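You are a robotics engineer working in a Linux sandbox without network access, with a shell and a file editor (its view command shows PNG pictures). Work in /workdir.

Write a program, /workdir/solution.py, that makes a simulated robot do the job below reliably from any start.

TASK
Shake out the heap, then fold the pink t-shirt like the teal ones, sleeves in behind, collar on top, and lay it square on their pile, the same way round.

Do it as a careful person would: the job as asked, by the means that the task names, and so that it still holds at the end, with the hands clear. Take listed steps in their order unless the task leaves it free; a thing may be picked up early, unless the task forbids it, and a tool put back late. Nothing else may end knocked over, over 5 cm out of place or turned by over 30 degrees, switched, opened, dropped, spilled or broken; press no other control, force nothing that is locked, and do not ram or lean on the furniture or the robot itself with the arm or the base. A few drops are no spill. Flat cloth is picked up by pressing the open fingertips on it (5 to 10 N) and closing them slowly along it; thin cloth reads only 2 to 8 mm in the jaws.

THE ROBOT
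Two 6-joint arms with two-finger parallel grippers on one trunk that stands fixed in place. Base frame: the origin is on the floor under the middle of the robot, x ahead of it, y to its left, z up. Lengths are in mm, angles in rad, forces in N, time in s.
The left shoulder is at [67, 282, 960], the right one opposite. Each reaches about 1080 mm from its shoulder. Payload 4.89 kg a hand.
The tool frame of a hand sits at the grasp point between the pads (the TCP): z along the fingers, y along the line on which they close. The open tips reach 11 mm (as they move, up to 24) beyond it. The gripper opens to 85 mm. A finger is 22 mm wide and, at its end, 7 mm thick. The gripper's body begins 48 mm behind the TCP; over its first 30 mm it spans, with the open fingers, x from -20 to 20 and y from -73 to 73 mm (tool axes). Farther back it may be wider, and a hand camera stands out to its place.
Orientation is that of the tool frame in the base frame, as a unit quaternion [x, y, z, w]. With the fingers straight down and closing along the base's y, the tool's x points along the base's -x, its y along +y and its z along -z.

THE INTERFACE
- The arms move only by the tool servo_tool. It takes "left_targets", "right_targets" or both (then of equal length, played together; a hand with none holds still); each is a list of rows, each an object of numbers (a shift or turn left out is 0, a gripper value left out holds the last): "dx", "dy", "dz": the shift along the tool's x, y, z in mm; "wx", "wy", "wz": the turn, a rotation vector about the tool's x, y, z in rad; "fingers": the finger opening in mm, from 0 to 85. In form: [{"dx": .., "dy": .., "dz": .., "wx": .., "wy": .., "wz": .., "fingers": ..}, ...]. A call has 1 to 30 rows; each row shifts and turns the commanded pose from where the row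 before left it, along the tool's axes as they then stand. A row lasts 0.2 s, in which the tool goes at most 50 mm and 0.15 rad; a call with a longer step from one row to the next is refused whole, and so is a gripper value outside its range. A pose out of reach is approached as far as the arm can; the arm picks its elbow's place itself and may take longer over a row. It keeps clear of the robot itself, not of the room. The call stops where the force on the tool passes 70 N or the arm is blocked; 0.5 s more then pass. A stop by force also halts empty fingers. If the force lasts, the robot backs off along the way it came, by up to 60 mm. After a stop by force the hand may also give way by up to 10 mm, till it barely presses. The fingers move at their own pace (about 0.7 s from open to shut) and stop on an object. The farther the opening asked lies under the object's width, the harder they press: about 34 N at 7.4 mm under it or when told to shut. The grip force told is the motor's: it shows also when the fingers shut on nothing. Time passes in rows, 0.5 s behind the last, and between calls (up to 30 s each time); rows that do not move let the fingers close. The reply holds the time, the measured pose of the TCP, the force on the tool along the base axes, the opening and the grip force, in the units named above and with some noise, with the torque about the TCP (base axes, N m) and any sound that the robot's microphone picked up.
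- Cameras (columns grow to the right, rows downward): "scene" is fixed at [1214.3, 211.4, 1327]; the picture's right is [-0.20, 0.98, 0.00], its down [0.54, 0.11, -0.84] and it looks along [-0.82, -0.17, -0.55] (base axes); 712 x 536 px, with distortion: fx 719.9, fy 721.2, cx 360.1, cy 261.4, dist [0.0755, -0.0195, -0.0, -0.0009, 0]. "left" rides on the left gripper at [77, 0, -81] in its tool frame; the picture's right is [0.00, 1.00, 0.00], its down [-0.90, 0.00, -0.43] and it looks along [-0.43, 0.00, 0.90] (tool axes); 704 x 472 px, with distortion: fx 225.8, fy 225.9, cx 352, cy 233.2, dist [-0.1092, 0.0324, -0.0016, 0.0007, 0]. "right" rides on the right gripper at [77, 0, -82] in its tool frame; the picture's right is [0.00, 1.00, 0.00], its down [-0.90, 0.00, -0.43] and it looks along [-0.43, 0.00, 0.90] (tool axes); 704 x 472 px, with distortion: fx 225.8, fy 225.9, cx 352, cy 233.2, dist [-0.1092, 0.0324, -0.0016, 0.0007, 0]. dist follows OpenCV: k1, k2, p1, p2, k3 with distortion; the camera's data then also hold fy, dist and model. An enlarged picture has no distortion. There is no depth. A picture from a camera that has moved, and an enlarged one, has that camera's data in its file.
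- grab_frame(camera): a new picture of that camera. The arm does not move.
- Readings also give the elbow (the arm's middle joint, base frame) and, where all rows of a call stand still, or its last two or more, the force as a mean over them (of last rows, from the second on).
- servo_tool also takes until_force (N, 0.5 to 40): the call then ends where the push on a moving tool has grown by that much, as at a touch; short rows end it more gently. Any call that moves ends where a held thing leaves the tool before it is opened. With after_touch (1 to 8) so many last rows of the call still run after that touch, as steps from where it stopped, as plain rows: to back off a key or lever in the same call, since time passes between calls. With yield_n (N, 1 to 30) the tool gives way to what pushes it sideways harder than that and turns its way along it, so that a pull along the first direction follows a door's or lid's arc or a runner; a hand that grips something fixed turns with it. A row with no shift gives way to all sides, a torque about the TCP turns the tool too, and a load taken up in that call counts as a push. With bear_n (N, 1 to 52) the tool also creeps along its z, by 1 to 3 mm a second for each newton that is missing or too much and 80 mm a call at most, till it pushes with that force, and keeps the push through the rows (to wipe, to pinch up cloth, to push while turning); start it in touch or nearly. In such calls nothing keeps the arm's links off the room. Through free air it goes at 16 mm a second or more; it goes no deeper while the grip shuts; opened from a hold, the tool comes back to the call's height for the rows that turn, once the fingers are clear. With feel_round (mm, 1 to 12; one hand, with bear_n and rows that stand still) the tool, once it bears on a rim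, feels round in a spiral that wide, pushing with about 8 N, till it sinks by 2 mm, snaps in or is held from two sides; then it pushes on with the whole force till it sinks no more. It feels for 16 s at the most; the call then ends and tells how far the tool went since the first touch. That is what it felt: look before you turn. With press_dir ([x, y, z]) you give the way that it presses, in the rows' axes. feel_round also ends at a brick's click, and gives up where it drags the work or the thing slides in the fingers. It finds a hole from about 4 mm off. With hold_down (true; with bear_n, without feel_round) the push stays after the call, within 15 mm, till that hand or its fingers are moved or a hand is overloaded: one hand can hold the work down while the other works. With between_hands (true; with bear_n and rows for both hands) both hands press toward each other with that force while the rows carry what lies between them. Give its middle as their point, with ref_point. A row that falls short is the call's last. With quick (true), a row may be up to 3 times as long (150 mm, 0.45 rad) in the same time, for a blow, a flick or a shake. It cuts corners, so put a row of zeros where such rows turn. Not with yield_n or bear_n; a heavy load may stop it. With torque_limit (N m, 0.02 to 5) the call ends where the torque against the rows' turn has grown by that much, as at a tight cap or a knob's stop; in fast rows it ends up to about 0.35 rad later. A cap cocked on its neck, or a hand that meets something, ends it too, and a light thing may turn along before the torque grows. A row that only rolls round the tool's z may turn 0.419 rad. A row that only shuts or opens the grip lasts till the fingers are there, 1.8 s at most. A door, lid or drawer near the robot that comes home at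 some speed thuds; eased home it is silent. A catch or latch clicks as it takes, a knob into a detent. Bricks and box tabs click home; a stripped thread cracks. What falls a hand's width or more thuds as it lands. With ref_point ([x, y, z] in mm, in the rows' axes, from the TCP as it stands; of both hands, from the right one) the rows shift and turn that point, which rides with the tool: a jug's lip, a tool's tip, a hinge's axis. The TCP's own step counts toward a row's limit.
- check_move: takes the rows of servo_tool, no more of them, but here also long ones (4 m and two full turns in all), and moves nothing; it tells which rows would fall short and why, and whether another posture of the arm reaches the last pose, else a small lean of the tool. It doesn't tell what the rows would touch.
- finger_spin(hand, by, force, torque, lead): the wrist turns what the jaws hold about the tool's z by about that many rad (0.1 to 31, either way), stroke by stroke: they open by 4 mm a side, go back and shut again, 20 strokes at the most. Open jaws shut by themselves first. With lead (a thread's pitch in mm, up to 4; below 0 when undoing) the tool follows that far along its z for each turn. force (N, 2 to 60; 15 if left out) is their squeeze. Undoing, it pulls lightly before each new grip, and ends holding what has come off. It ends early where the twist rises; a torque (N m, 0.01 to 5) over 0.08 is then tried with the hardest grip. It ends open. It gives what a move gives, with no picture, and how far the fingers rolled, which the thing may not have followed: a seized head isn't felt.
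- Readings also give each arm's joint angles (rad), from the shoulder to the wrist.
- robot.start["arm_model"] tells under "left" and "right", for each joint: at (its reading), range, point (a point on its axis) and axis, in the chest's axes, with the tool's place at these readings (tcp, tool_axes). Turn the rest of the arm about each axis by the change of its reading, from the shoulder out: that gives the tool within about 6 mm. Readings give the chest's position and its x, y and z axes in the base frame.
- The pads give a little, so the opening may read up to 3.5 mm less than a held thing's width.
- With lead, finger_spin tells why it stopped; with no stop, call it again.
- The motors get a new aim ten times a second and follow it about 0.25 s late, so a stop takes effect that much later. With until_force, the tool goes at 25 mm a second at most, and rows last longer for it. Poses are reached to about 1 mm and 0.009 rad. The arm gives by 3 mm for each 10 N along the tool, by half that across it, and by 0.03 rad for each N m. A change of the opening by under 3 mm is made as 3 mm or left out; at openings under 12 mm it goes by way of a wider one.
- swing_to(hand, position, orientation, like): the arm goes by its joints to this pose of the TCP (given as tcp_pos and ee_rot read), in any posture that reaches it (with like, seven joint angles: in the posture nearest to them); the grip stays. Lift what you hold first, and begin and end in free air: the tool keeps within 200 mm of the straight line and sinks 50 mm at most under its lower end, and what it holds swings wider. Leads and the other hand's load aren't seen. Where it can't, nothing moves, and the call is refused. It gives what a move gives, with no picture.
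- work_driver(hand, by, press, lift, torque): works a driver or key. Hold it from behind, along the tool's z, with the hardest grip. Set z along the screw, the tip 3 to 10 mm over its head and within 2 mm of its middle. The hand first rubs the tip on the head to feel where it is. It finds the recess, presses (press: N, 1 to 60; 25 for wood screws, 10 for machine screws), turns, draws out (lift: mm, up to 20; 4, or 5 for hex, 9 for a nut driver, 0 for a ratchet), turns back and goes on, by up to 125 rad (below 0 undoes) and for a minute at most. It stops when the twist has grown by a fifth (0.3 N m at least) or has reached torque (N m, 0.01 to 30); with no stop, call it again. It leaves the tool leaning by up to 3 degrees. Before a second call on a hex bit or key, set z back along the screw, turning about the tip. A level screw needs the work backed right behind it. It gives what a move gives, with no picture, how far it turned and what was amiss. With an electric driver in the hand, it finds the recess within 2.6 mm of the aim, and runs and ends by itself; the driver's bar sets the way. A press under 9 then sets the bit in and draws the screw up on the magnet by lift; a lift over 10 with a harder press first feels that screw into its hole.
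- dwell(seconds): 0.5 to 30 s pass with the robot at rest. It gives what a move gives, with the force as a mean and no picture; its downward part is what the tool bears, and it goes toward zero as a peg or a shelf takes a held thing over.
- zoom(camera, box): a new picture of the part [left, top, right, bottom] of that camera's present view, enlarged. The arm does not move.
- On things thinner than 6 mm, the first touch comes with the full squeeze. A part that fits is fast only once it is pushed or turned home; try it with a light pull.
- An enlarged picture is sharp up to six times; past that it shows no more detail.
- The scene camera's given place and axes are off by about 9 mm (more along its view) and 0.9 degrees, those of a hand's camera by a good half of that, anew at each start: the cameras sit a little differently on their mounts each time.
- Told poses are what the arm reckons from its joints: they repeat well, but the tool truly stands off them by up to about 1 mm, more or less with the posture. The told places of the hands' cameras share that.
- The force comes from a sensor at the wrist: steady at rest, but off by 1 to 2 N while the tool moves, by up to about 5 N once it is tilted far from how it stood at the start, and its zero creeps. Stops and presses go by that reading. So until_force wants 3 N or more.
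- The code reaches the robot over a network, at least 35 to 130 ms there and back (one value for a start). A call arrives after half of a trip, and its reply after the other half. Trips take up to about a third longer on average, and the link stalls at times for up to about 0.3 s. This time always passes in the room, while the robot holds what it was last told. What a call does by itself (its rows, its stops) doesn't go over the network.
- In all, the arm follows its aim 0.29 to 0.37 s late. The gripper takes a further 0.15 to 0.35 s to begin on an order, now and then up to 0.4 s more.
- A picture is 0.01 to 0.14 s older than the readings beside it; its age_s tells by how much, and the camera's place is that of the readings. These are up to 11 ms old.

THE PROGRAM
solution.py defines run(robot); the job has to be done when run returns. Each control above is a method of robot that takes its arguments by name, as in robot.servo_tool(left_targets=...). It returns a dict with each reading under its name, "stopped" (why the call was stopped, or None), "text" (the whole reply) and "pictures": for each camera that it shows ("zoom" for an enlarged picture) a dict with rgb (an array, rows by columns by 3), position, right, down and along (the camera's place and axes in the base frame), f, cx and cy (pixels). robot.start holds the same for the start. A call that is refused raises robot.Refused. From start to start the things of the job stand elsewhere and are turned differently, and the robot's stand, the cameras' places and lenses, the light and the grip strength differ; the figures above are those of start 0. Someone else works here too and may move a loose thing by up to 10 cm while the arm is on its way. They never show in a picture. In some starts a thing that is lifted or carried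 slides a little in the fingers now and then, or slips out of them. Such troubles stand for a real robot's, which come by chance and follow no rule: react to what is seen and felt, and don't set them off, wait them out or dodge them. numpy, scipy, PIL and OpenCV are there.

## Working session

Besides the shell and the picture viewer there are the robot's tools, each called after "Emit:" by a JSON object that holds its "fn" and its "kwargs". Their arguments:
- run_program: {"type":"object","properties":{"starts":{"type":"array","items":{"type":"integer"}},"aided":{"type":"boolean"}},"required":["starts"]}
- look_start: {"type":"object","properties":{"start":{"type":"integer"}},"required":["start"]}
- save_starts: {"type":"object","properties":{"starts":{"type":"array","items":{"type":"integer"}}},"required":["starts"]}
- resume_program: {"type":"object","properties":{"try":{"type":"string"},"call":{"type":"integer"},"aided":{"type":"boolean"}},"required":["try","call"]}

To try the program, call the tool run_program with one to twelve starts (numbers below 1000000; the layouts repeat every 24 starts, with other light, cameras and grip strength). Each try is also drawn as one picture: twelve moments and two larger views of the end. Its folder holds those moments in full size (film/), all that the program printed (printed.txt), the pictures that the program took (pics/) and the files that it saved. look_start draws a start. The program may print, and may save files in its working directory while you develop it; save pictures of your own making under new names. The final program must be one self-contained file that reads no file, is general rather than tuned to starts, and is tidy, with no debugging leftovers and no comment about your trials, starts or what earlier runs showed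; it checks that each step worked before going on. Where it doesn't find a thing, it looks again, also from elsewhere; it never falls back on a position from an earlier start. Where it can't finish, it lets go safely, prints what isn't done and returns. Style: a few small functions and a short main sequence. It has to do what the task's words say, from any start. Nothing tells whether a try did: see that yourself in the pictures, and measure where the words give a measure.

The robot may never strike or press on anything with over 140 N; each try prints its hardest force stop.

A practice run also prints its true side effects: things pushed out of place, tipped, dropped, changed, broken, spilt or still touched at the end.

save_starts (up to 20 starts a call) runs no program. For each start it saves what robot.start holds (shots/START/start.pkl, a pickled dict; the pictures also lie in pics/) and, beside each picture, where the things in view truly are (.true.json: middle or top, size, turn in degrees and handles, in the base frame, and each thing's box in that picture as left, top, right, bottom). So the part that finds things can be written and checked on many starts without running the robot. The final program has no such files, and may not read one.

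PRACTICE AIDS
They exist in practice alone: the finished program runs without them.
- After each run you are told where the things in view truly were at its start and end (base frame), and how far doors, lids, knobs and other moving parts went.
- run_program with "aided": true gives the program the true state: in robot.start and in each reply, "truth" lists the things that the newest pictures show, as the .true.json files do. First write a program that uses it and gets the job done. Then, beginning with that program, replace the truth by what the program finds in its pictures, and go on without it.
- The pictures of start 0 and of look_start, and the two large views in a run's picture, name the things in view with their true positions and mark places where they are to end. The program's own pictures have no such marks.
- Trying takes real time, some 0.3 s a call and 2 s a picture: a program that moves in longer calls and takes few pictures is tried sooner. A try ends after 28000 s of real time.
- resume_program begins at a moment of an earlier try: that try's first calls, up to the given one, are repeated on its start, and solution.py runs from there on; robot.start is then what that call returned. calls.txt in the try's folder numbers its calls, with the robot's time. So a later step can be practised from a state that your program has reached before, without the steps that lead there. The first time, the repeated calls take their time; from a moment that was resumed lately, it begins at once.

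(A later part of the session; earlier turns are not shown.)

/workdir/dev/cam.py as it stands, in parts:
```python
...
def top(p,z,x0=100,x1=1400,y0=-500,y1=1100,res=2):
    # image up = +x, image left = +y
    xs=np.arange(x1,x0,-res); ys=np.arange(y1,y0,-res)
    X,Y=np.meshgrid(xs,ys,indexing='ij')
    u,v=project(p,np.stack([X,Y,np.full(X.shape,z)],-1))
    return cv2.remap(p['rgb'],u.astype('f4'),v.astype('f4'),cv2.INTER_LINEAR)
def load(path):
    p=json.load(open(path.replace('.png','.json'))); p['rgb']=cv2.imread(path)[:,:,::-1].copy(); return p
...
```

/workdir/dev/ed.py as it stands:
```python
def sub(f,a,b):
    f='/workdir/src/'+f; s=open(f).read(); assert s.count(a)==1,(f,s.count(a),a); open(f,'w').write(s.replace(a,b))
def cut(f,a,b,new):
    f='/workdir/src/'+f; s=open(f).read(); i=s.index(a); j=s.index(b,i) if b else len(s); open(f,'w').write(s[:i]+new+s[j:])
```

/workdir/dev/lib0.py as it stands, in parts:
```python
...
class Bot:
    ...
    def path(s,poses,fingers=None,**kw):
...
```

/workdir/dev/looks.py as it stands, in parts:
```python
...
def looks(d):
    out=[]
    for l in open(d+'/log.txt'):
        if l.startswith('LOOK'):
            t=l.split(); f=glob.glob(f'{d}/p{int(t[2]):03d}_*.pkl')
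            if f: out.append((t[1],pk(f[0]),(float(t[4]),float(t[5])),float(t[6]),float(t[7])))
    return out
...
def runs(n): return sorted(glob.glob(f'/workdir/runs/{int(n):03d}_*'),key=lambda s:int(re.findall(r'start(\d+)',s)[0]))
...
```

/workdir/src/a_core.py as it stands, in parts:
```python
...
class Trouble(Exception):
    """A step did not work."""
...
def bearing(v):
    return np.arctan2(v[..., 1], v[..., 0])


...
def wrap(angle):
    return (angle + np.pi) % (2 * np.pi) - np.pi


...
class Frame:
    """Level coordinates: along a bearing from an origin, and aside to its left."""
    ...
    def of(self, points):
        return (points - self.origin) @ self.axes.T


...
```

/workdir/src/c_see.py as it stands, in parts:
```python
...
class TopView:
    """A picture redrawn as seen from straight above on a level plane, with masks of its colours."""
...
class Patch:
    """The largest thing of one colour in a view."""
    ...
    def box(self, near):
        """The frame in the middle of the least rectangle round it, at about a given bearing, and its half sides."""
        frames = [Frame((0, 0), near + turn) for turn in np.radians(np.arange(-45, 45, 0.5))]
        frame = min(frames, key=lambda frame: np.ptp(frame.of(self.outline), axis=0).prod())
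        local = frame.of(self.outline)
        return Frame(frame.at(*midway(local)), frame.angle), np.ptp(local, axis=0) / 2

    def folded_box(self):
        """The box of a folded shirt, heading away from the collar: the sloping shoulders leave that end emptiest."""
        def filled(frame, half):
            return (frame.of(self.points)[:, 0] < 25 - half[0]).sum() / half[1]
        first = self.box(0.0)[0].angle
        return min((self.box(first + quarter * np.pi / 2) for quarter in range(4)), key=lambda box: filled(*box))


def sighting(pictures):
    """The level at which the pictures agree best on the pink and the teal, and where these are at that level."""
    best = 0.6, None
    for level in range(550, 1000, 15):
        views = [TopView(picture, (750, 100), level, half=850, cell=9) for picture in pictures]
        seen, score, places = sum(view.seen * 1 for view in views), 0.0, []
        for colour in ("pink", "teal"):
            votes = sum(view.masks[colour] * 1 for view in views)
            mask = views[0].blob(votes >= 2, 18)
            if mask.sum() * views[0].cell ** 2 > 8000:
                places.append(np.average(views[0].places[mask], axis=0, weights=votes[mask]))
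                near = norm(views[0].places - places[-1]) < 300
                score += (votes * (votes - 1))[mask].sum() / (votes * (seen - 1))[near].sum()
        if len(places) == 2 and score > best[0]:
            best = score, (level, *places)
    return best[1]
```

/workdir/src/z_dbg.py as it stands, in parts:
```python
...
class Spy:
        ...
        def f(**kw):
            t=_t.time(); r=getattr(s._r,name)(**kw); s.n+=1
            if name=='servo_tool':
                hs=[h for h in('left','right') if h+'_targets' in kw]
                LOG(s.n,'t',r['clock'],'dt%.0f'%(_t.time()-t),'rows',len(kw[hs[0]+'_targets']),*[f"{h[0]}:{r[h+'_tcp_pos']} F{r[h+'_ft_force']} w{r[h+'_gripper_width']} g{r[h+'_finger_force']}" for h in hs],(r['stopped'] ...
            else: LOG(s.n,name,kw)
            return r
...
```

View /tmp/m.png

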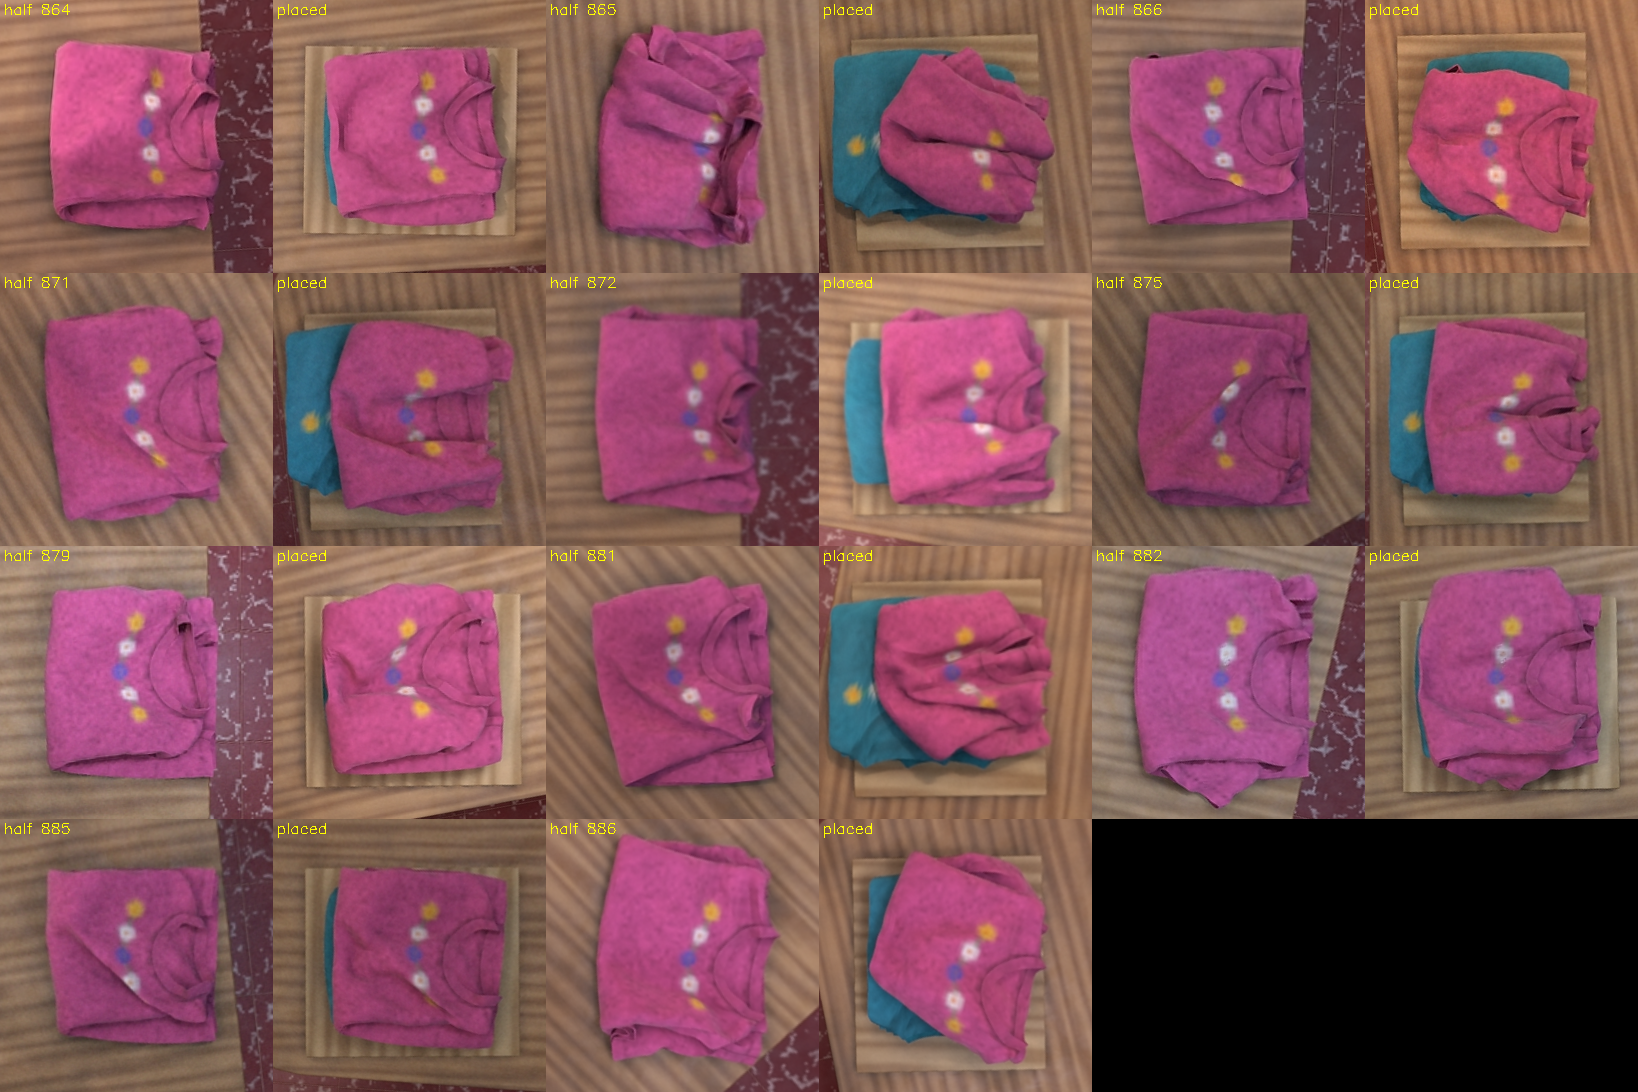

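```bash
cd /workdir; for s in 864 866 871 872 875 879 881 882 885 886; do echo "== $s"; awk '/STEP fold_in_half/,/STEP lay_on_pile/' runs/011_start$s/log.txt | cut -c1-200 | grep -E "MOVE|measure|rows (1[0-9]|3) " ; done; cat runs/011_start885/calls.txt | sed -n 75,84p | cut -c1-200
```

```text
== 864
measure [880 -46] 131.5 L 391 W 186
MOVE cost 0.9 [('r', [611, 173], [812, -52], 'lean0.2', 'twist0.00'), ('l', [705, 260], [909, 29], 'lean0.2', 'twist0.00')]
88 t 149.8 dt66 rows 3 l:[709.0, 264.8, 768.9] F[-0.6, -0.9, 12.0] w0.0 g13.6 r:[608.3, 171.4, 768.8] F[2.5, -2.7, 9.8] w8.0 g6.3 
92 t 155.3 dt85 rows 3 l:[715.9, 257.3, 768.6] F[1.0, -2.6, 13.5] w5.2 g8.0 
93 t 159.7 dt133 rows 14 l:[902.2, 36.2, 784.4] F[0.2, 0.8, 1.1] w3.2 g25.3 r:[812.3, -53.2, 788.5] F[-0.6, -0.1, -0.1] w4.0 g24.3 
== 866
measure [ 785 -408] 96.5 L 398 W 193
MOVE cost 3.1 [('l', [692, -61], [729, -380], 'lean0.4', 'twist0.00'), ('r', [820, -45], [856, -367], 'lean0.0', 'twist0.00')]
71 t 137.5 dt34 rows 3 l:[683.0, -61.8, 769.5] F[0.2, -1.2, 11.4] w2.9 g21.5 r:[820.0, -45.5, 767.6] F[-0.2, -1.3, 8.8] w1.6 g22.0 
72 t 141.9 dt55 rows 14 l:[720.1, -366.6, 781.2] F[0.5, 0.7, -0.2] w2.0 g21.3 r:[856.4, -367.7, 790.5] F[-0.9, -0.1, 1.3] w1.6 g21.6 
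== 871
measure [869 276] 156.0 L 394 W 214
MOVE cost 0.7 [('r', [518, 346], [803, 219], 'lean0.2', 'twist0.00'), ('l', [595, 487], [857, 370], 'lean0.0', 'twist0.00')]
85 t 156.5 dt32 rows 3 l:[595.3, 488.8, 766.3] F[1.3, -1.5, 10.4] w2.4 g27.7 r:[515.4, 342.4, 767.7] F[-0.9, 0.1, 9.4] w3.2 g28.6 
86 t 159.9 dt45 rows 13 l:[858.2, 371.2, 788.0] F[-0.1, -1.0, 0.3] w2.0 g27.7 r:[795.6, 212.9, 783.9] F[-0.9, 0.1, 0.4] w3.2 g27.6 
== 872
measure [733 288] 133.5 L 381 W 199
MOVE cost 2.2 [('r', [453, 491], [664, 268], 'lean0.6', 'twist0.30'), ('l', [566, 576], [755, 377], 'lean0.0', 'twist0.00')]
89 t 160.5 dt51 rows 3 l:[566.4, 577.7, 767.5] F[-1.6, 0.9, 8.1] w3.2 g39.2 r:[445.7, 481.0, 767.2] F[-1.8, -1.8, 10.4] w2.3 g39.4 
90 t 163.9 dt110 rows 13 l:[756.2, 377.5, 787.9] F[-0.7, 0.3, 0.5] w3.2 g38.4 r:[659.2, 263.4, 785.8] F[-0.4, 0.5, 0.1] w2.3 g39.1 
== 875
measure [885 284] 149.5 L 383 W 210
MOVE cost 1.3 [('r', [547, 387], [815, 229], 'lean0.4', 'twist0.00'), ('l', [631, 512], [884, 363], 'lean0.0', 'twist0.00')]
76 t 136.1 dt25 rows 3 l:[631.1, 512.9, 767.1] F[0.2, 0.0, 7.7] w3.1 g30.0 r:[541.8, 381.0, 769.5] F[-2.2, 0.7, 12.7] w1.6 g29.5 
77 t 139.4 dt82 rows 13 l:[885.0, 362.3, 787.6] F[-0.1, -0.2, 0.8] w3.1 g29.8 r:[808.9, 217.5, 783.3] F[0.0, 1.1, 0.6] w1.6 g30.0 
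== 879
measure [ 691 -455] 90.0 L 387 W 194
MOVE cost 1.7 [('l', [635, -109], [635, -422], 'lean0.4', 'twist0.00'), ('r', [780, -118], [780, -413], 'lean0.0', 'twist0.00')]
70 t 137.7 dt25 rows 3 l:[626.6, -108.1, 769.1] F[-2.0, 1.6, 11.7] w1.9 g45.1 r:[781.2, -115.6, 767.2] F[0.3, 1.3, 7.5] w1.9 g44.8 
71 t 141.2 dt77 rows 13 l:[627.2, -410.1, 785.1] F[-1.5, 1.0, -0.5] w1.9 g45.0 r:[782.1, -412.8, 788.5] F[0.1, 0.4, 0.6] w1.9 g44.9 
== 881
measure [ 819 -368] 103.0 L 392 W 213
MOVE cost 2.8 [('l', [685, -45], [754, -343], 'lean0.6', 'twist0.00'), ('r', [847, -24], [909, -290], 'lean0.2', 'twist0.00')]
69 t 129.9 dt33 rows 3 l:[672.0, -47.3, 768.5] F[-3.4, 1.6, 13.4] w2.8 g30.6 r:[843.5, -24.7, 768.1] F[-0.6, -0.3, 5.4] w2.5 g30.5 
70 t 133.6 dt77 rows 14 l:[743.1, -330.2, 778.2] F[-2.2, 2.7, -3.0] w2.8 g30.3 r:[909.8, -290.1, 787.9] F[-0.2, 0.1, -0.3] w2.5 g30.9 
== 882
measure [872  19] 104.0 L 389 W 211
MOVE cost 2.9 [('r', [707, 326], [778, 40], 'lean0.6', 'twist0.30'), ('l', [872, 363], [942, 85], 'lean0.2', 'twist0.00')]
108 t 188.8 dt50 rows 3 l:[867.9, 363.8, 765.7] F[-0.4, 1.1, 10.7] w2.4 g39.5 r:[694.4, 321.8, 766.0] F[-2.6, 2.8, 15.0] w2.0 g40.0 
109 t 193.1 dt97 rows 13 l:[933.2, 88.7, 784.7] F[0.1, 0.3, -0.5] w2.4 g39.5 r:[771.7, 33.8, 785.6] F[0.4, 1.3, 2.3] w2.0 g39.7 
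== 885
measure [ 667 -426] 82.5 L 384 W 183
MOVE cost 2.5 [('l', [648, -68], [605, -395], 'lean0.4', 'twist0.00'), ('r', [773, -96], [733, -400], 'lean0.0', 'twist0.00')]
69 t 130.4 dt40 rows 3 l:[639.3, -65.6, 768.9] F[-1.7, 0.1, 10.7] w0.0 g30.0 r:[774.0, -95.0, 767.6] F[-1.0, -1.1, 7.9] w2.7 g9.0 
73 t 135.8 dt30 rows 3 l:[638.3, -75.1, 768.2] F[-0.5, -1.2, 11.1] w3.9 g11.4 
74 t 139.3 dt71 rows 14 l:[595.5, -386.5, 784.3] F[-0.5, 0.0, -2.3] w3.5 g9.7 r:[733.3, -400.1, 787.5] F[-1.1, 0.2, -1.0] w2.3 g8.1 
== 886
measure [923 132] 130.0 L 388 W 205
MOVE cost 0.9 [('r', [634, 351], [845, 100], 'lean0.4', 'twist0.00'), ('l', [771, 425], [941, 223], 'lean0.0', 'twist0.00')]
93 t 169.7 dt58 rows 3 l:[770.6, 426.1, 767.6] F[0.3, 1.0, 5.6] w6.8 g7.2 r:[625.5, 347.7, 767.6] F[0.4, 3.9, 9.1] w0.0 g26.6 
97 t 174.9 dt55 rows 3 r:[632.8, 340.9, 767.8] F[1.1, 0.9, 10.1] w2.5 g34.9 
98 t 178.5 dt106 rows 14 l:[935.2, 224.8, 788.0] F[-0.7, 0.2, -0.5] w5.9 g3.9 r:[837.7, 94.5, 786.5] F[0.9, 1.4, 0.6] w2.5 g35.1 
75 140.6 s servo_tool
76 141.8 s servo_tool
77 143.8 s servo_tool
78 143.9 s zoom
79 146.1 s servo_tool
80 146.1 s zoom
81 149.2 s servo_tool
82 150.7 s servo_tool
83 151.6 s servo_tool
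84 152.6 s servo_tool
```

```bash
cd /workdir; python3 dev/looks.py 11 0 2 6 7 8 10 -t flat,strip -r 1.25 -H 230 -c 4
```

```text
(no output)
```

View /tmp/m.png

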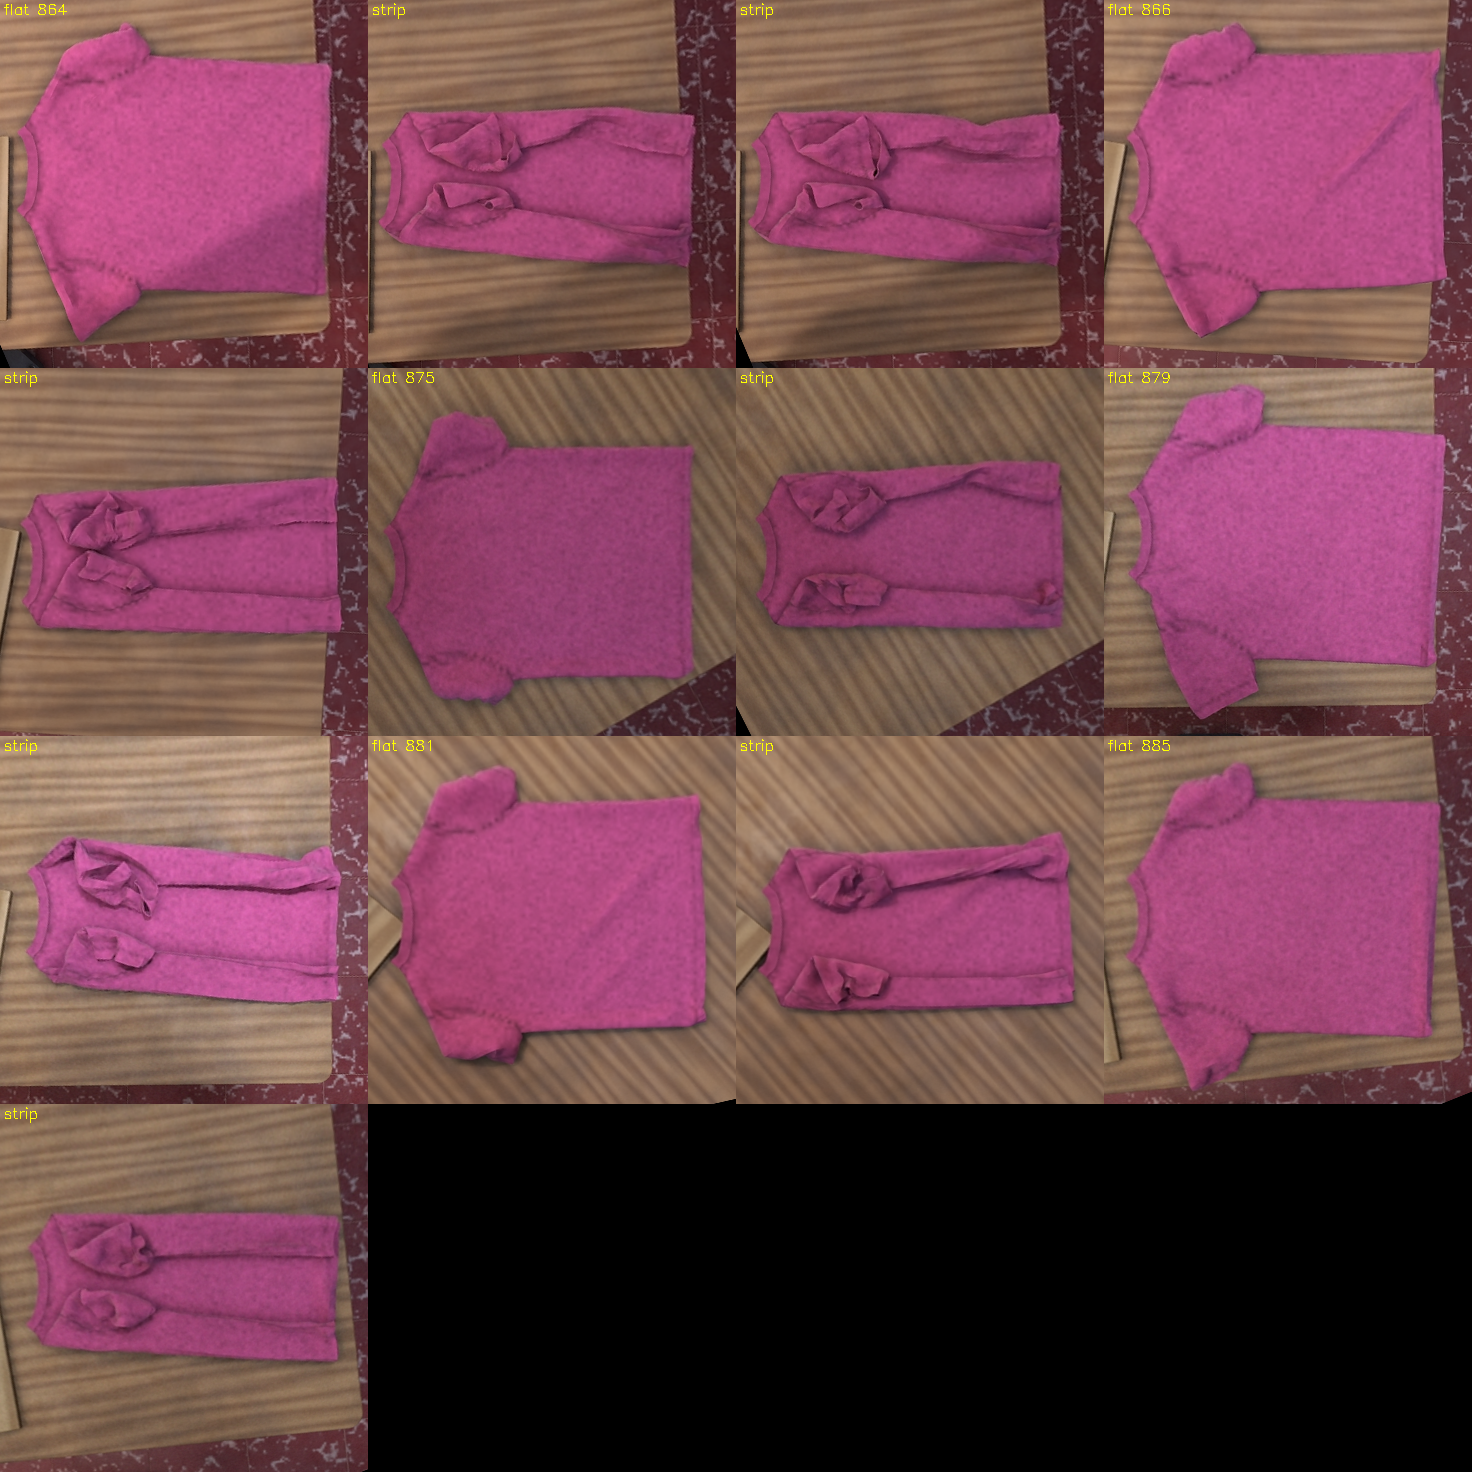

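```bash
cd /workdir; python3 -c "
import cv2,numpy as np
ims=[cv2.imread(f'runs/011_start{s}/film.png') for s in (864,885)]
print(ims[0].shape)
h=ims[0].shape[0]
cv2.imwrite('/tmp/m.png',np.vstack([im[int(h*0.56):] for im in ims]))
"; ls shots | head -3; ls shots/0 shots/0/pics 2>/dev/null; cat shots/0/pics/*scene.true.json | head -c 2500
```

```text
(1000, 1280, 3)
0
1
10
shots/0:
pics
start.pkl

shots/0/pics:
000_left.json
000_left.png
000_left.true.json
000_right.json
000_right.png
000_right.true.json
000_scene.json
000_scene.png
000_scene.true.json
{"time_s": 0.0, "things": [{"name": "pink t-shirt", "centre": [718.0, 7.0, 773.0], "corners": [[750.0, 120.0, 751.0], [617.0, 25.0, 752.0], [726.0, -108.0, 750.0], [809.0, -23.0, 755.0]], "top_z": 852.0, "own_corners": [[632.0, 49.0, 746.0], [686.0, -21.0, 742.0], [733.0, -98.0, 742.0], [748.0, 104.0, 741.0]], "lies_open": 0.23, "neck": [809.0, -23.0, 755.0], "box": [154, 364, 372, 529]}, {"name": "folded teal t-shirt", "centre": [474.0, 314.0, 779.0], "size": [180.0, 199.0, 20.0], "yaw": -138.0, "tilt": 0, "foot_top_z": [769.0, 790.0], "box": [470, 269, 660, 389]}, {"name": "folded teal t-shirt", "centre": [474.0, 306.0, 759.0], "size": [180.0, 199.0, 20.0], "yaw": -140.0, "tilt": 0, "foot_top_z": [749.0, 769.0], "box": [462, 312, 649, 401]}, {"name": "laundry board", "centre": [475.0, 306.0, 744.0], "size": [230.0, 260.0, 9.0], "yaw": -139.0, "tilt": 0, "foot_top_z": [740.0, 749.0], "box": [414, 302, 700, 449]}]}
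```

View /tmp/m.png

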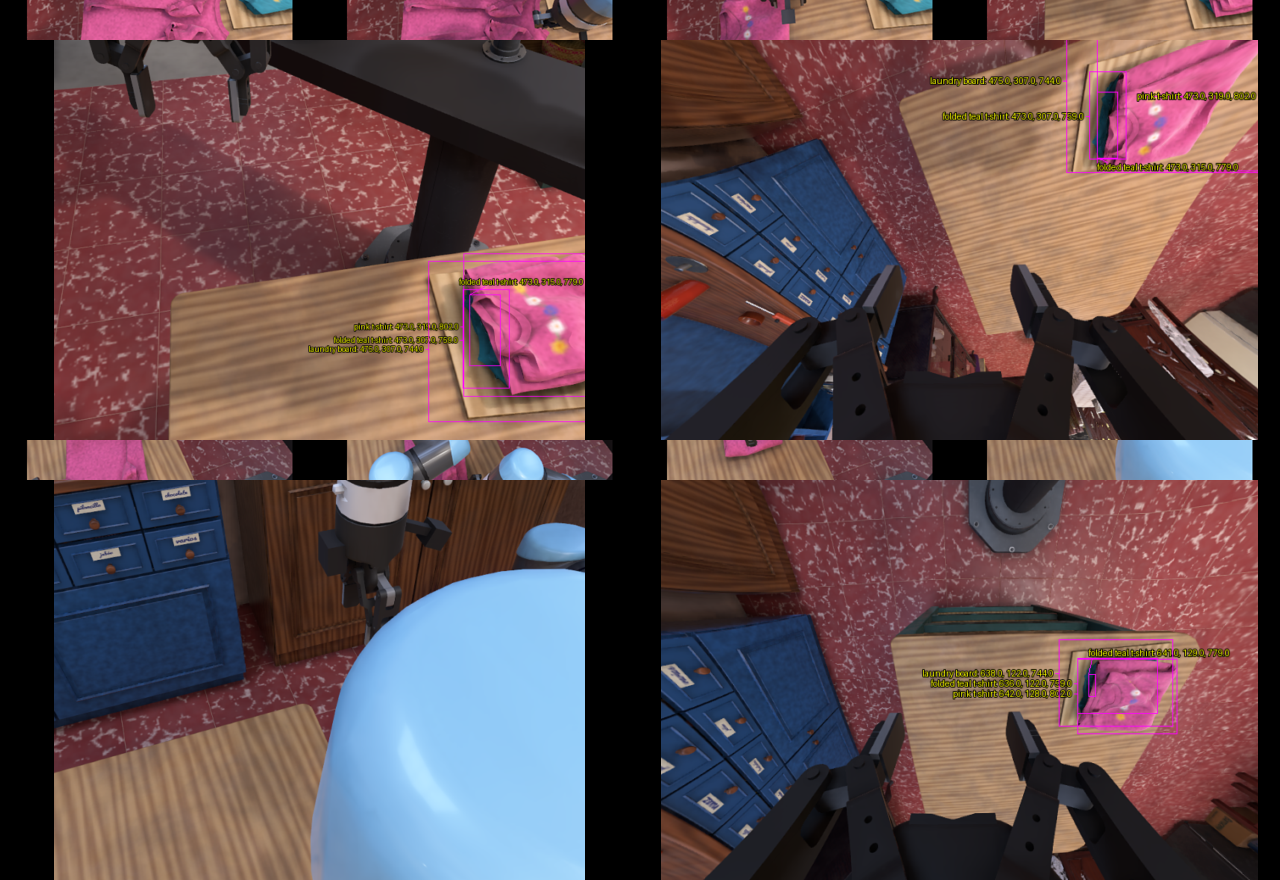

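```bash
cd /workdir; cat > dev/pile_test.py <<'EOF'
import sys,re,pickle; sys.path.insert(0,'/workdir/dev'); sys.path.insert(0,'/workdir')
from looks import *
import os; os.chdir('/tmp')
G={}; exec(''.join(open('/workdir/src/'+f).read() for f in('a_core.py','b_plan.py','c_see.py')),G); globals().update({k:v for k,v in G.items() if k in('TopView','Patch','Frame','wrap','midway','bearing')})
L=pickle.load(open('/workdir/dev/layouts.pkl','rb'))
for n in sys.argv[1:]:
  for d in runs(n):
    s=int(d.split('start')[1]); th=[t for t in L[s%24]['things'] if 'teal' in t['name']]; top=max(th,key=lambda t:t['centre'][2]); low=min(th,key=lambda t:t['centre'][2])
    T=Frame(top['centre'][:2],np.radians(top['yaw']-90))
    for tag,p,c,z,turn in looks(d):
        if tag!='pile': continue
        v=TopView(p,T.origin,776); P=Patch(v,'teal')
        w,V=np.linalg.eigh(np.cov(P.print.T)); a=bearing(V[:,0]); 
        b,h=P.box(T.angle); f,fh=P.folded_box()
        print(s,'print ax %.1f'%np.degrees(wrap(2*(a-T.angle))/2),'n',len(P.print),'off',np.round(T.of(P.print.mean(0)),1),'| box %.1f'%np.degrees(b.angle-T.angle),np.round(T.of(b.origin),1),2*h.round(),'low',np.round(T.of(np.array(low['centre'][:2]))),'| res %.1f'%np.degrees(wrap(f.angle-T.angle)),np.round(T.of(f.origin),1),2*fh.round())
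EOF
python3 dev/pile_test.py 11
```

```text
Traceback (most recent call last):
  File "/workdir/dev/pile_test.py", line 8, in <module>
    s=int(d.split('start')[1]); th=[t for t in L[s%24]['things'] if 'teal' in t['name']]; top=max(th,key=lambda t:t['centre'][2]); low=min(th,key=lambda t:t['centre'][2])
                                                                              ~^^^^^^^^
TypeError: string indices must be integers, not 'str'
```

```bash
cd /workdir; python3 -c "
import pickle; L=pickle.load(open('dev/layouts.pkl','rb')); print(L[1]['things'])"; cat dev/mock.py
```

```text
{'pink t-shirt': {'name': 'pink t-shirt', 'centre': [800.0, 71.0, 773.0], 'corners': [[900.0, 131.0, 752.0], [738.0, 153.0, 752.0], [728.0, -19.0, 750.0], [846.0, -13.0, 755.0]], 'top_z': 852.0, 'own_corners': [[765.0, 161.0, 746.0], [758.0, 72.0, 742.0], [739.0, -16.0, 742.0], [888.0, 122.0, 741.0]], 'lies_open': 0.23, 'neck': [846.0, -13.0, 755.0], 'box': [200, 274, 307, 360]}, 'folded teal t-shirt': {'name': 'folded teal t-shirt', 'centre': [803.0, 461.0, 779.0], 'size': [180.0, 199.0, 20.0], 'yaw': 178.0, 'tilt': 0, 'foot_top_z': [769.0, 790.0], 'box': [399, 285, 509, 352]}, 'laundry board': {'name': 'laundry board', 'centre': [799.0, 455.0, 744.0], 'size': [230.0, 260.0, 9.0], 'yaw': 177.0, 'tilt': 0, 'foot_top_z': [740.0, 749.0], 'box': [373, 256, 522, 347]}}
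"""Kinematic dry run with drawn pictures."""
import sys,pickle,os,numpy as np,time,cv2,re
from scipy.spatial.transform import Rotation
L=pickle.load(open('/workdir/dev/layouts.pkl','rb'))
sym=lambda P:np.array(P+[(s,-y) for s,y in P[::-1]],float)
class Mock:
    class Refused(Exception): pass
    def __init__(s,k,G):
        s.G=G; s.v=L[k%24]; s.start=pickle.load(open(f'/workdir/shots/{k%24}/start.pkl','rb')); s.r={a:b for a,b in s.start.items() if a!='pictures'}; s.t=0; s.rng=np.random.default_rng(k)
        t=s.v['table']; F=G['Frame']; s.T=F(t[:2],t[2]); p=s.v['things']['folded teal t-shirt']; s.P=F(p['centre'][:2],np.radians(p['yaw']-90)); s.sides=set(); s.mingap=99; s.minroom=99
        s.j=s.rng.normal(0,1,3)*[6,6,.025]*(k>=24)
    def reply(s,**k): return dict(s.r,clock=round(s.t,1),stopped=None,text='',pictures={})|k
    def floor(s,p): return 790 if (np.abs(s.P.of(p[:2]))<95).all() else 740
    def servo_tool(s,quick=False,until_force=None,**kw):
        stop=None; n=max(map(len,kw.values())); assert 0<n<=30 and len({len(v) for v in kw.values()})==1
        rig=s.G['Rig'](s); 
        for i in range(n):
            for h in('left','right'):
                if h+'_targets' not in kw: continue
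                row=kw[h+'_targets'][i]; p=np.array(s.r[h+'_tcp_pos']); R=Rotation.from_quat(s.r[h+'_ee_rot'])
                d=np.array([row.get(k,0) for k in('dx','dy','dz')]); w=np.array([row.get(k,0) for k in('wx','wy','wz')])
                assert np.linalg.norm(d)<=50*(1+2*quick)+1e-6 and np.linalg.norm(w)<=.15*(1+2*quick)+1e-6,(d,w,quick)
                p=p+R.apply(d); R=R*Rotation.from_rotvec(w)
                if until_force and p[2]-24.5<s.floor(p): p[2]=s.floor(p)+24.5; stop='force'
                if until_force and len(kw)==2 and i==1: stop='force'
                if 'fingers' in row: s.r[h+'_gripper_width']=max(row['fingers'],3 if p[2]<775 else 0)
                s.r[h+'_tcp_pos']=np.round(p,2).tolist(); s.r[h+'_ee_rot']=R.as_quat().tolist(); s.r[h+'_ft_force']=[0,0,7.*(p[2]+R.apply([0,0,24.5])[2]<745)]
            rig.reading=s.r; (r1,a),(r2,b)=(rig.arm[h].links(rig.measured(h)) for h in('left','right')); g=s.G['gap'](a,b)
            s.mingap=min(s.mingap,g); s.minroom=min(s.minroom,r1,r2)
            if g<-5 or min(r1,r2)<-8: s.G['LOG']('VIOLATION gap %.0f room %.0f %.0f'%(g,r1,r2))
            s.t+=.4 if until_force else .2
            if stop: break
        s.t+=.7; return s.reply(stopped=stop)
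    def shirt(s):
        S=s.G['_S']; tag=S['tag']
        if tag=='start':
            t=s.v['things']['pink t-shirt']; C=np.array(t['own_corners'])[:,:2]; c=np.array(t['centre'][:2]); e=s.G['across'](s.G['unit'](C[3]-C[2]))
            return np.array([C[2],c+e*85,C[3],c-e*85]),742
        lane=S['first' if tag=='laid' else 'lane']; f=s.G['Frame'](lane.at(*s.j[:2]),lane.angle+s.j[2])
        if tag=='placed': return s.P.at(*sym([(-95,88),(95,88)]).T),798
        P={'laid':[(75,140),(250,148),(265,225),(300,225)],'flat':[(0,148),(230,150),(240,190),(300,225),(355,140),(395,45)],'strip':[(0,88),(368,88),(395,45)],'half':[(-5,88),(187,88)]}[tag]
        return f.at(*sym(P).T),742
    def render(s,h,box):
        R=Rotation.from_quat(s.r[h+'_ee_rot']).as_matrix(); k=1.76 if box else 1
        p=dict(position=np.array(s.r[h+'_tcp_pos'])+R@[77,0,-81],right=R@[0,1,0],down=R@[-.903,0,-.43],along=R@[-.43,0,.903],f=226*k,cx=(352-150*bool(box))*k,cy=233*k)
        H,W=(510,704) if box else (472,704); v,u=np.mgrid[:H,:W]; D=((u-p['cx'])/p['f'])[...,None]*p['right']+((v-p['cy'])/p['f'])[...,None]*p['down']+p['along']
        hit=lambda z:p['position'][:2]+D[...,:2]*((z-p['position'][2])/np.minimum(D[...,2:],-1e-3))
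        im=np.zeros((H,W,3),'u1')+np.uint8([120,50,60]); t=s.T.of(hit(740)); im[(t>0).all(-1)&(t<(1000,800)).all(-1)]=(180,142,114)
        def paint(P,z,col):
            o=P.min(0)-2; m=cv2.fillPoly(np.zeros((700,700),'u1'),[np.int32(P-o)],1); q=np.float32(hit(z)-o); im[cv2.remap(m,q[...,0],q[...,1],cv2.INTER_NEAREST)>0]=col
        P,z=s.shirt(); paint(s.P.at(*sym([(-97,45),(-75,88),(97,88)]).T),776,(50,130,160)); paint(P,z,(210,80,150))
        if s.G['_S']['tag'] in('half','placed'): paint(P.mean(0)+np.array([(-20,-20),(-20,20),(20,20),(20,-20)]),z,(240,240,240))
        return dict(p,rgb=im)
    def grab_frame(s,camera): return s.reply(pictures={camera:s.render(camera,None)})
    def zoom(s,camera,box): return s.reply(pictures={'zoom':s.render(camera,box)})
def one(k):
    os.makedirs(f'/tmp/mock/0_start{k}',exist_ok=True); os.chdir(f'/tmp/mock/0_start{k}')
    G={}; exec(compile(open('/workdir/solution.py').read(),'solution.py','exec'),G)
    m=Mock(k,G); t0=time.time(); G['print']=lambda *a:G['LOG']('PRINT',*a)
    try: G['run'](m)
    except Exception as e: G['LOG']('PRINT exception',repr(e))
    log=open('log.txt').read().split('\n'); lane=G['_S'].get('lane')
    return f"{k} {k%24} sim {m.t:.0f} cpu {time.time()-t0:.0f} gap {m.mingap:.0f} room {m.minroom:.0f} lane vu{lane and np.int32(m.T.of(lane.origin))} {lane and np.degrees(lane.angle-m.T.angle)-90:.0f} first {np.int32(m.T.of(G['_S']['first'].origin))} {np.degrees(G['_S']['first'].angle-m.T.angle)-90:.0f} "+' '.join(l.split()[2]+''.join(re.findall(r"\('(.)'",l)) for l in log if l.startswith('MOVE'))+' '+' '.join(l for l in log if l.startswith(('TROUBLE','PRINT'))) if lane else f'{k} '+'\n'.join(log[-8:])
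if __name__=='__main__':
    from multiprocessing import Pool
    with Pool(2) as P:
        for r in P.imap(one,[int(a) for a in sys.argv[1:]]): print(r,flush=True)
```

```bash
cd /workdir; python3 - <<'EOF'
exec(open('dev/ed.py').read())
cut('c_see.py','    def folded_box(self):','\n\ndef sighting','''    def folded_box(self):
        """The box of a folded shirt, heading away from the collar.

        The print runs across the chest, and the sloping shoulders leave the collar's end emptier than the fold's.
        """
        if not self.shows_print:
            raise Trouble("no print shows on the folded shirt")
        lengthwise = bearing(np.linalg.eigh(np.cov(self.print.T))[1][:, 0])
        frame, half = self.box(lengthwise)
        along = frame.of(self.points)[:, 0]
        turned = (along < 25 - half[0]).sum() > (along > half[0] - 25).sum()
        return Frame(frame.origin, frame.angle + np.pi * turned), half
''')
s=open('dev/pile_test.py').read()
s=s.replace("th=[t for t in L[s%24]['things'] if 'teal' in t['name']]; top=max(th,key=lambda t:t['centre'][2]); low=min(th,key=lambda t:t['centre'][2])","top=L[s%24]['things']['folded teal t-shirt']; low=L[s%24]['things']['laundry board']")
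s=s.replace("2*fh.round())","2*fh.round(),'fill %.2f'%((b.of(P.points)[:,0]<25-h[0]).sum()/(b.of(P.points)[:,0]>h[0]-25).sum()))")
open('dev/pile_test.py','w').write(s)
EOF
python3 dev/pile_test.py 11
```

```text
864 print ax 0.2 n 520 off [-10.2   2.3] | box -1.0 [1.9 2. ] [190. 178.] low [-7.  5.] | res -0.8 [1.9 2.2] [190. 178.] fill 0.85
864 print ax 0.2 n 525 off [-9.5  1. ] | box -0.5 [2.6 1.7] [190. 176.] low [-7.  5.] | res -0.3 [2.6 1.9] [190. 176.] fill 0.84
865 print ax -0.3 n 551 off [-10.4   4. ] | box -2.5 [-0.8  3.7] [192. 178.] low [-6.  4.] | res -2.8 [-0.8  3.4] [192. 178.] fill 0.84
865 print ax -0.4 n 537 off [-10.2   4. ] | box -2.5 [-0.8  4.4] [192. 178.] low [-6.  4.] | res -2.4 [-0.8  4.5] [192. 178.] fill 0.85
866 print ax 0.0 n 528 off [-9.8 -0.4] | box -2.0 [1.3 0.4] [194. 180.] low [-6.  3.] | res -2.0 [1.3 0.4] [194. 180.] fill 0.87
866 print ax 0.0 n 525 off [-9.7 -0.5] | box -2.0 [1.3 0.1] [194. 180.] low [-6.  3.] | res -2.0 [1.3 0.1] [194. 180.] fill 0.86
867 print ax -0.3 n 556 off [-9.4 -0.2] | box -2.5 [0.7 0.5] [194. 178.] low [-6.  4.] | res -2.3 [0.8 0.7] [194. 178.] fill 0.87
871 print ax -0.1 n 531 off [-7.7  0.6] | box -2.0 [0.7 0.8] [196. 180.] low [-6.  5.] | res -2.1 [0.7 0.7] [196. 180.] fill 0.82
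871 print ax -0.3 n 532 off [-8.1  1. ] | box -2.0 [0.7 1.2] [196. 180.] low [-6.  5.] | res -2.3 [0.7 0.9] [196. 180.] fill 0.83
872 print ax 0.1 n 555 off [-9.5 -0. ] | box -1.5 [1.1 1.7] [192. 178.] low [-6.  4.] | res -1.4 [1.1 1.8] [192. 178.] fill 0.85
872 print ax 0.1 n 549 off [-9.2 -0.9] | box -1.5 [1.6 0.6] [194. 180.] low [-6.  4.] | res -1.4 [1.7 0.7] [194. 180.] fill 0.87
875 print ax -0.8 n 501 off [-10.1   3.7] | box -3.0 [-2.1  3.9] [190. 176.] low [-7.  4.] | res -2.8 [-2.1  4.1] [190. 176.] fill 0.81
875 print ax -0.8 n 503 off [-9.8  3.4] | box -3.0 [-1.3  3.8] [192. 176.] low [-7.  4.] | res -2.8 [-1.4  4. ] [192. 176.] fill 0.87
879 print ax -1.0 n 553 off [-10.3   0.4] | box -2.5 [1.1 1.2] [194. 182.] low [-7.  4.] | res -2.5 [1.1 1.3] [194. 182.] fill 0.88
879 print ax -1.1 n 555 off [-10.7   0.5] | box -3.0 [0.5 1. ] [196. 182.] low [-7.  4.] | res -3.1 [0.6 1. ] [196. 182.] fill 0.85
881 print ax -0.3 n 536 off [-8.4  1.4] | box -2.0 [0.8 2.4] [196. 180.] low [-7.  4.] | res -2.3 [0.9 2.1] [194. 180.] fill 0.85
881 print ax -0.3 n 543 off [-8.8  2.3] | box -2.0 [0.6 2.8] [194. 180.] low [-7.  4.] | res -2.3 [0.7 2.5] [194. 180.] fill 0.85Traceback (most recent call last):
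  File "/workdir/dev/pile_test.py", line 8, in <module>
    s=int(d.split('start')[1]); top=L[s%24]['things']['folded teal t-shirt']; low=L[s%24]['things']['laundry board']
                                                                                  ~~~~~~~~~~~~~~~~~^^^^^^^^^^^^^^^^^
KeyError: 'laundry board'
```

```bash
cd /workdir; cat > dev/landing.py <<'EOF'
import sys,re; sys.path.insert(0,'/workdir/dev')
from looks import *
rows=[]
for n in sys.argv[1:]:
  for d in runs(n):
    L=open(d+'/log.txt').read().split('\n'); step=''; table=[float(l.split()[1]) for l in L if l.startswith('felt')][1]
    for i,l in enumerate(L):
        if l.startswith('STEP'): step=l.split()[1]
        if l.startswith('MOVE'):
            lean=dict((h,float(x)) for h,x in re.findall(r"\('(.)'.*?lean([\d.]+)",l))
            prev={}
            for m in L[i+1:i+8]:
                if not m[:1].isdigit(): continue
                cur={h:(float(p.split(',')[2]),float(F.split(',')[2])) for h,p,F in re.findall(r'([lr]):\[(.*?)\] F\[(.*?)\]',m)}
                if prev and min(v[0] for v in cur.values())<770 and max(v[0] for v in cur.values())<774:
                    for h in cur: rows.append((step,lean[h],cur[h][1]-prev[h][1],cur[h][0],table))
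                    break
                prev=cur
import collections
D=collections.defaultdict(list)
for r in rows: D[r[0],r[1]].append(r[2:])
for k in sorted(D): a=np.array(D[k]); print(k,len(a),'F %.1f sd %.1f  z %.1f table %.1f'%(a[:,0].mean(),a[:,0].std(),a[:,1].mean(),a[:,2].mean()))
EOF
python3 dev/landing.py 11
```

```text
('fold_in_half', 0.0) 9 F 4.4 sd 1.1  z 762.0 table 739.4
('fold_in_half', 0.2) 5 F 6.7 sd 3.8  z 764.2 table 739.1
('fold_in_half', 0.4) 5 F 10.9 sd 1.9  z 765.0 table 739.5
('fold_in_half', 0.6) 3 F 9.5 sd 4.7  z 764.5 table 739.1
('fold_sides', 0.0) 38 F 7.7 sd 2.4  z 764.1 table 739.3
('fold_sides', 0.2) 5 F 9.1 sd 2.4  z 765.3 table 739.4
('fold_sides', 0.4) 7 F 9.7 sd 1.4  z 765.6 table 739.4
('fold_sides', 0.6) 8 F 14.4 sd 1.4  z 765.2 table 738.9
('fold_sides', 0.8) 4 F 16.4 sd 0.5  z 764.9 table 739.6
('lay_on_pile', 0.0) 10 F 3.7 sd 0.7  z 762.2 table 739.2
('lay_on_pile', 0.4) 1 F 8.2 sd 0.0  z 765.3 table 740.1
('shake_out', 0.0) 11 F 7.8 sd 2.5  z 763.9 table 739.4
('shake_out', 0.2) 6 F 7.5 sd 2.0  z 763.7 table 739.0
('shake_out', 0.4) 3 F 11.8 sd 1.3  z 764.7 table 739.4
('shake_out', 0.6) 2 F 12.9 sd 1.4  z 764.5 table 739.7
('shake_out', 0.8) 2 F 16.2 sd 2.7  z 765.2 table 739.2
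('spread', 0.0) 16 F 6.3 sd 1.2  z 763.7 table 739.3
('spread', 0.2) 6 F 7.2 sd 1.2  z 764.8 table 739.6
('spread', 0.4) 2 F 10.7 sd 1.9  z 765.0 table 738.8
```

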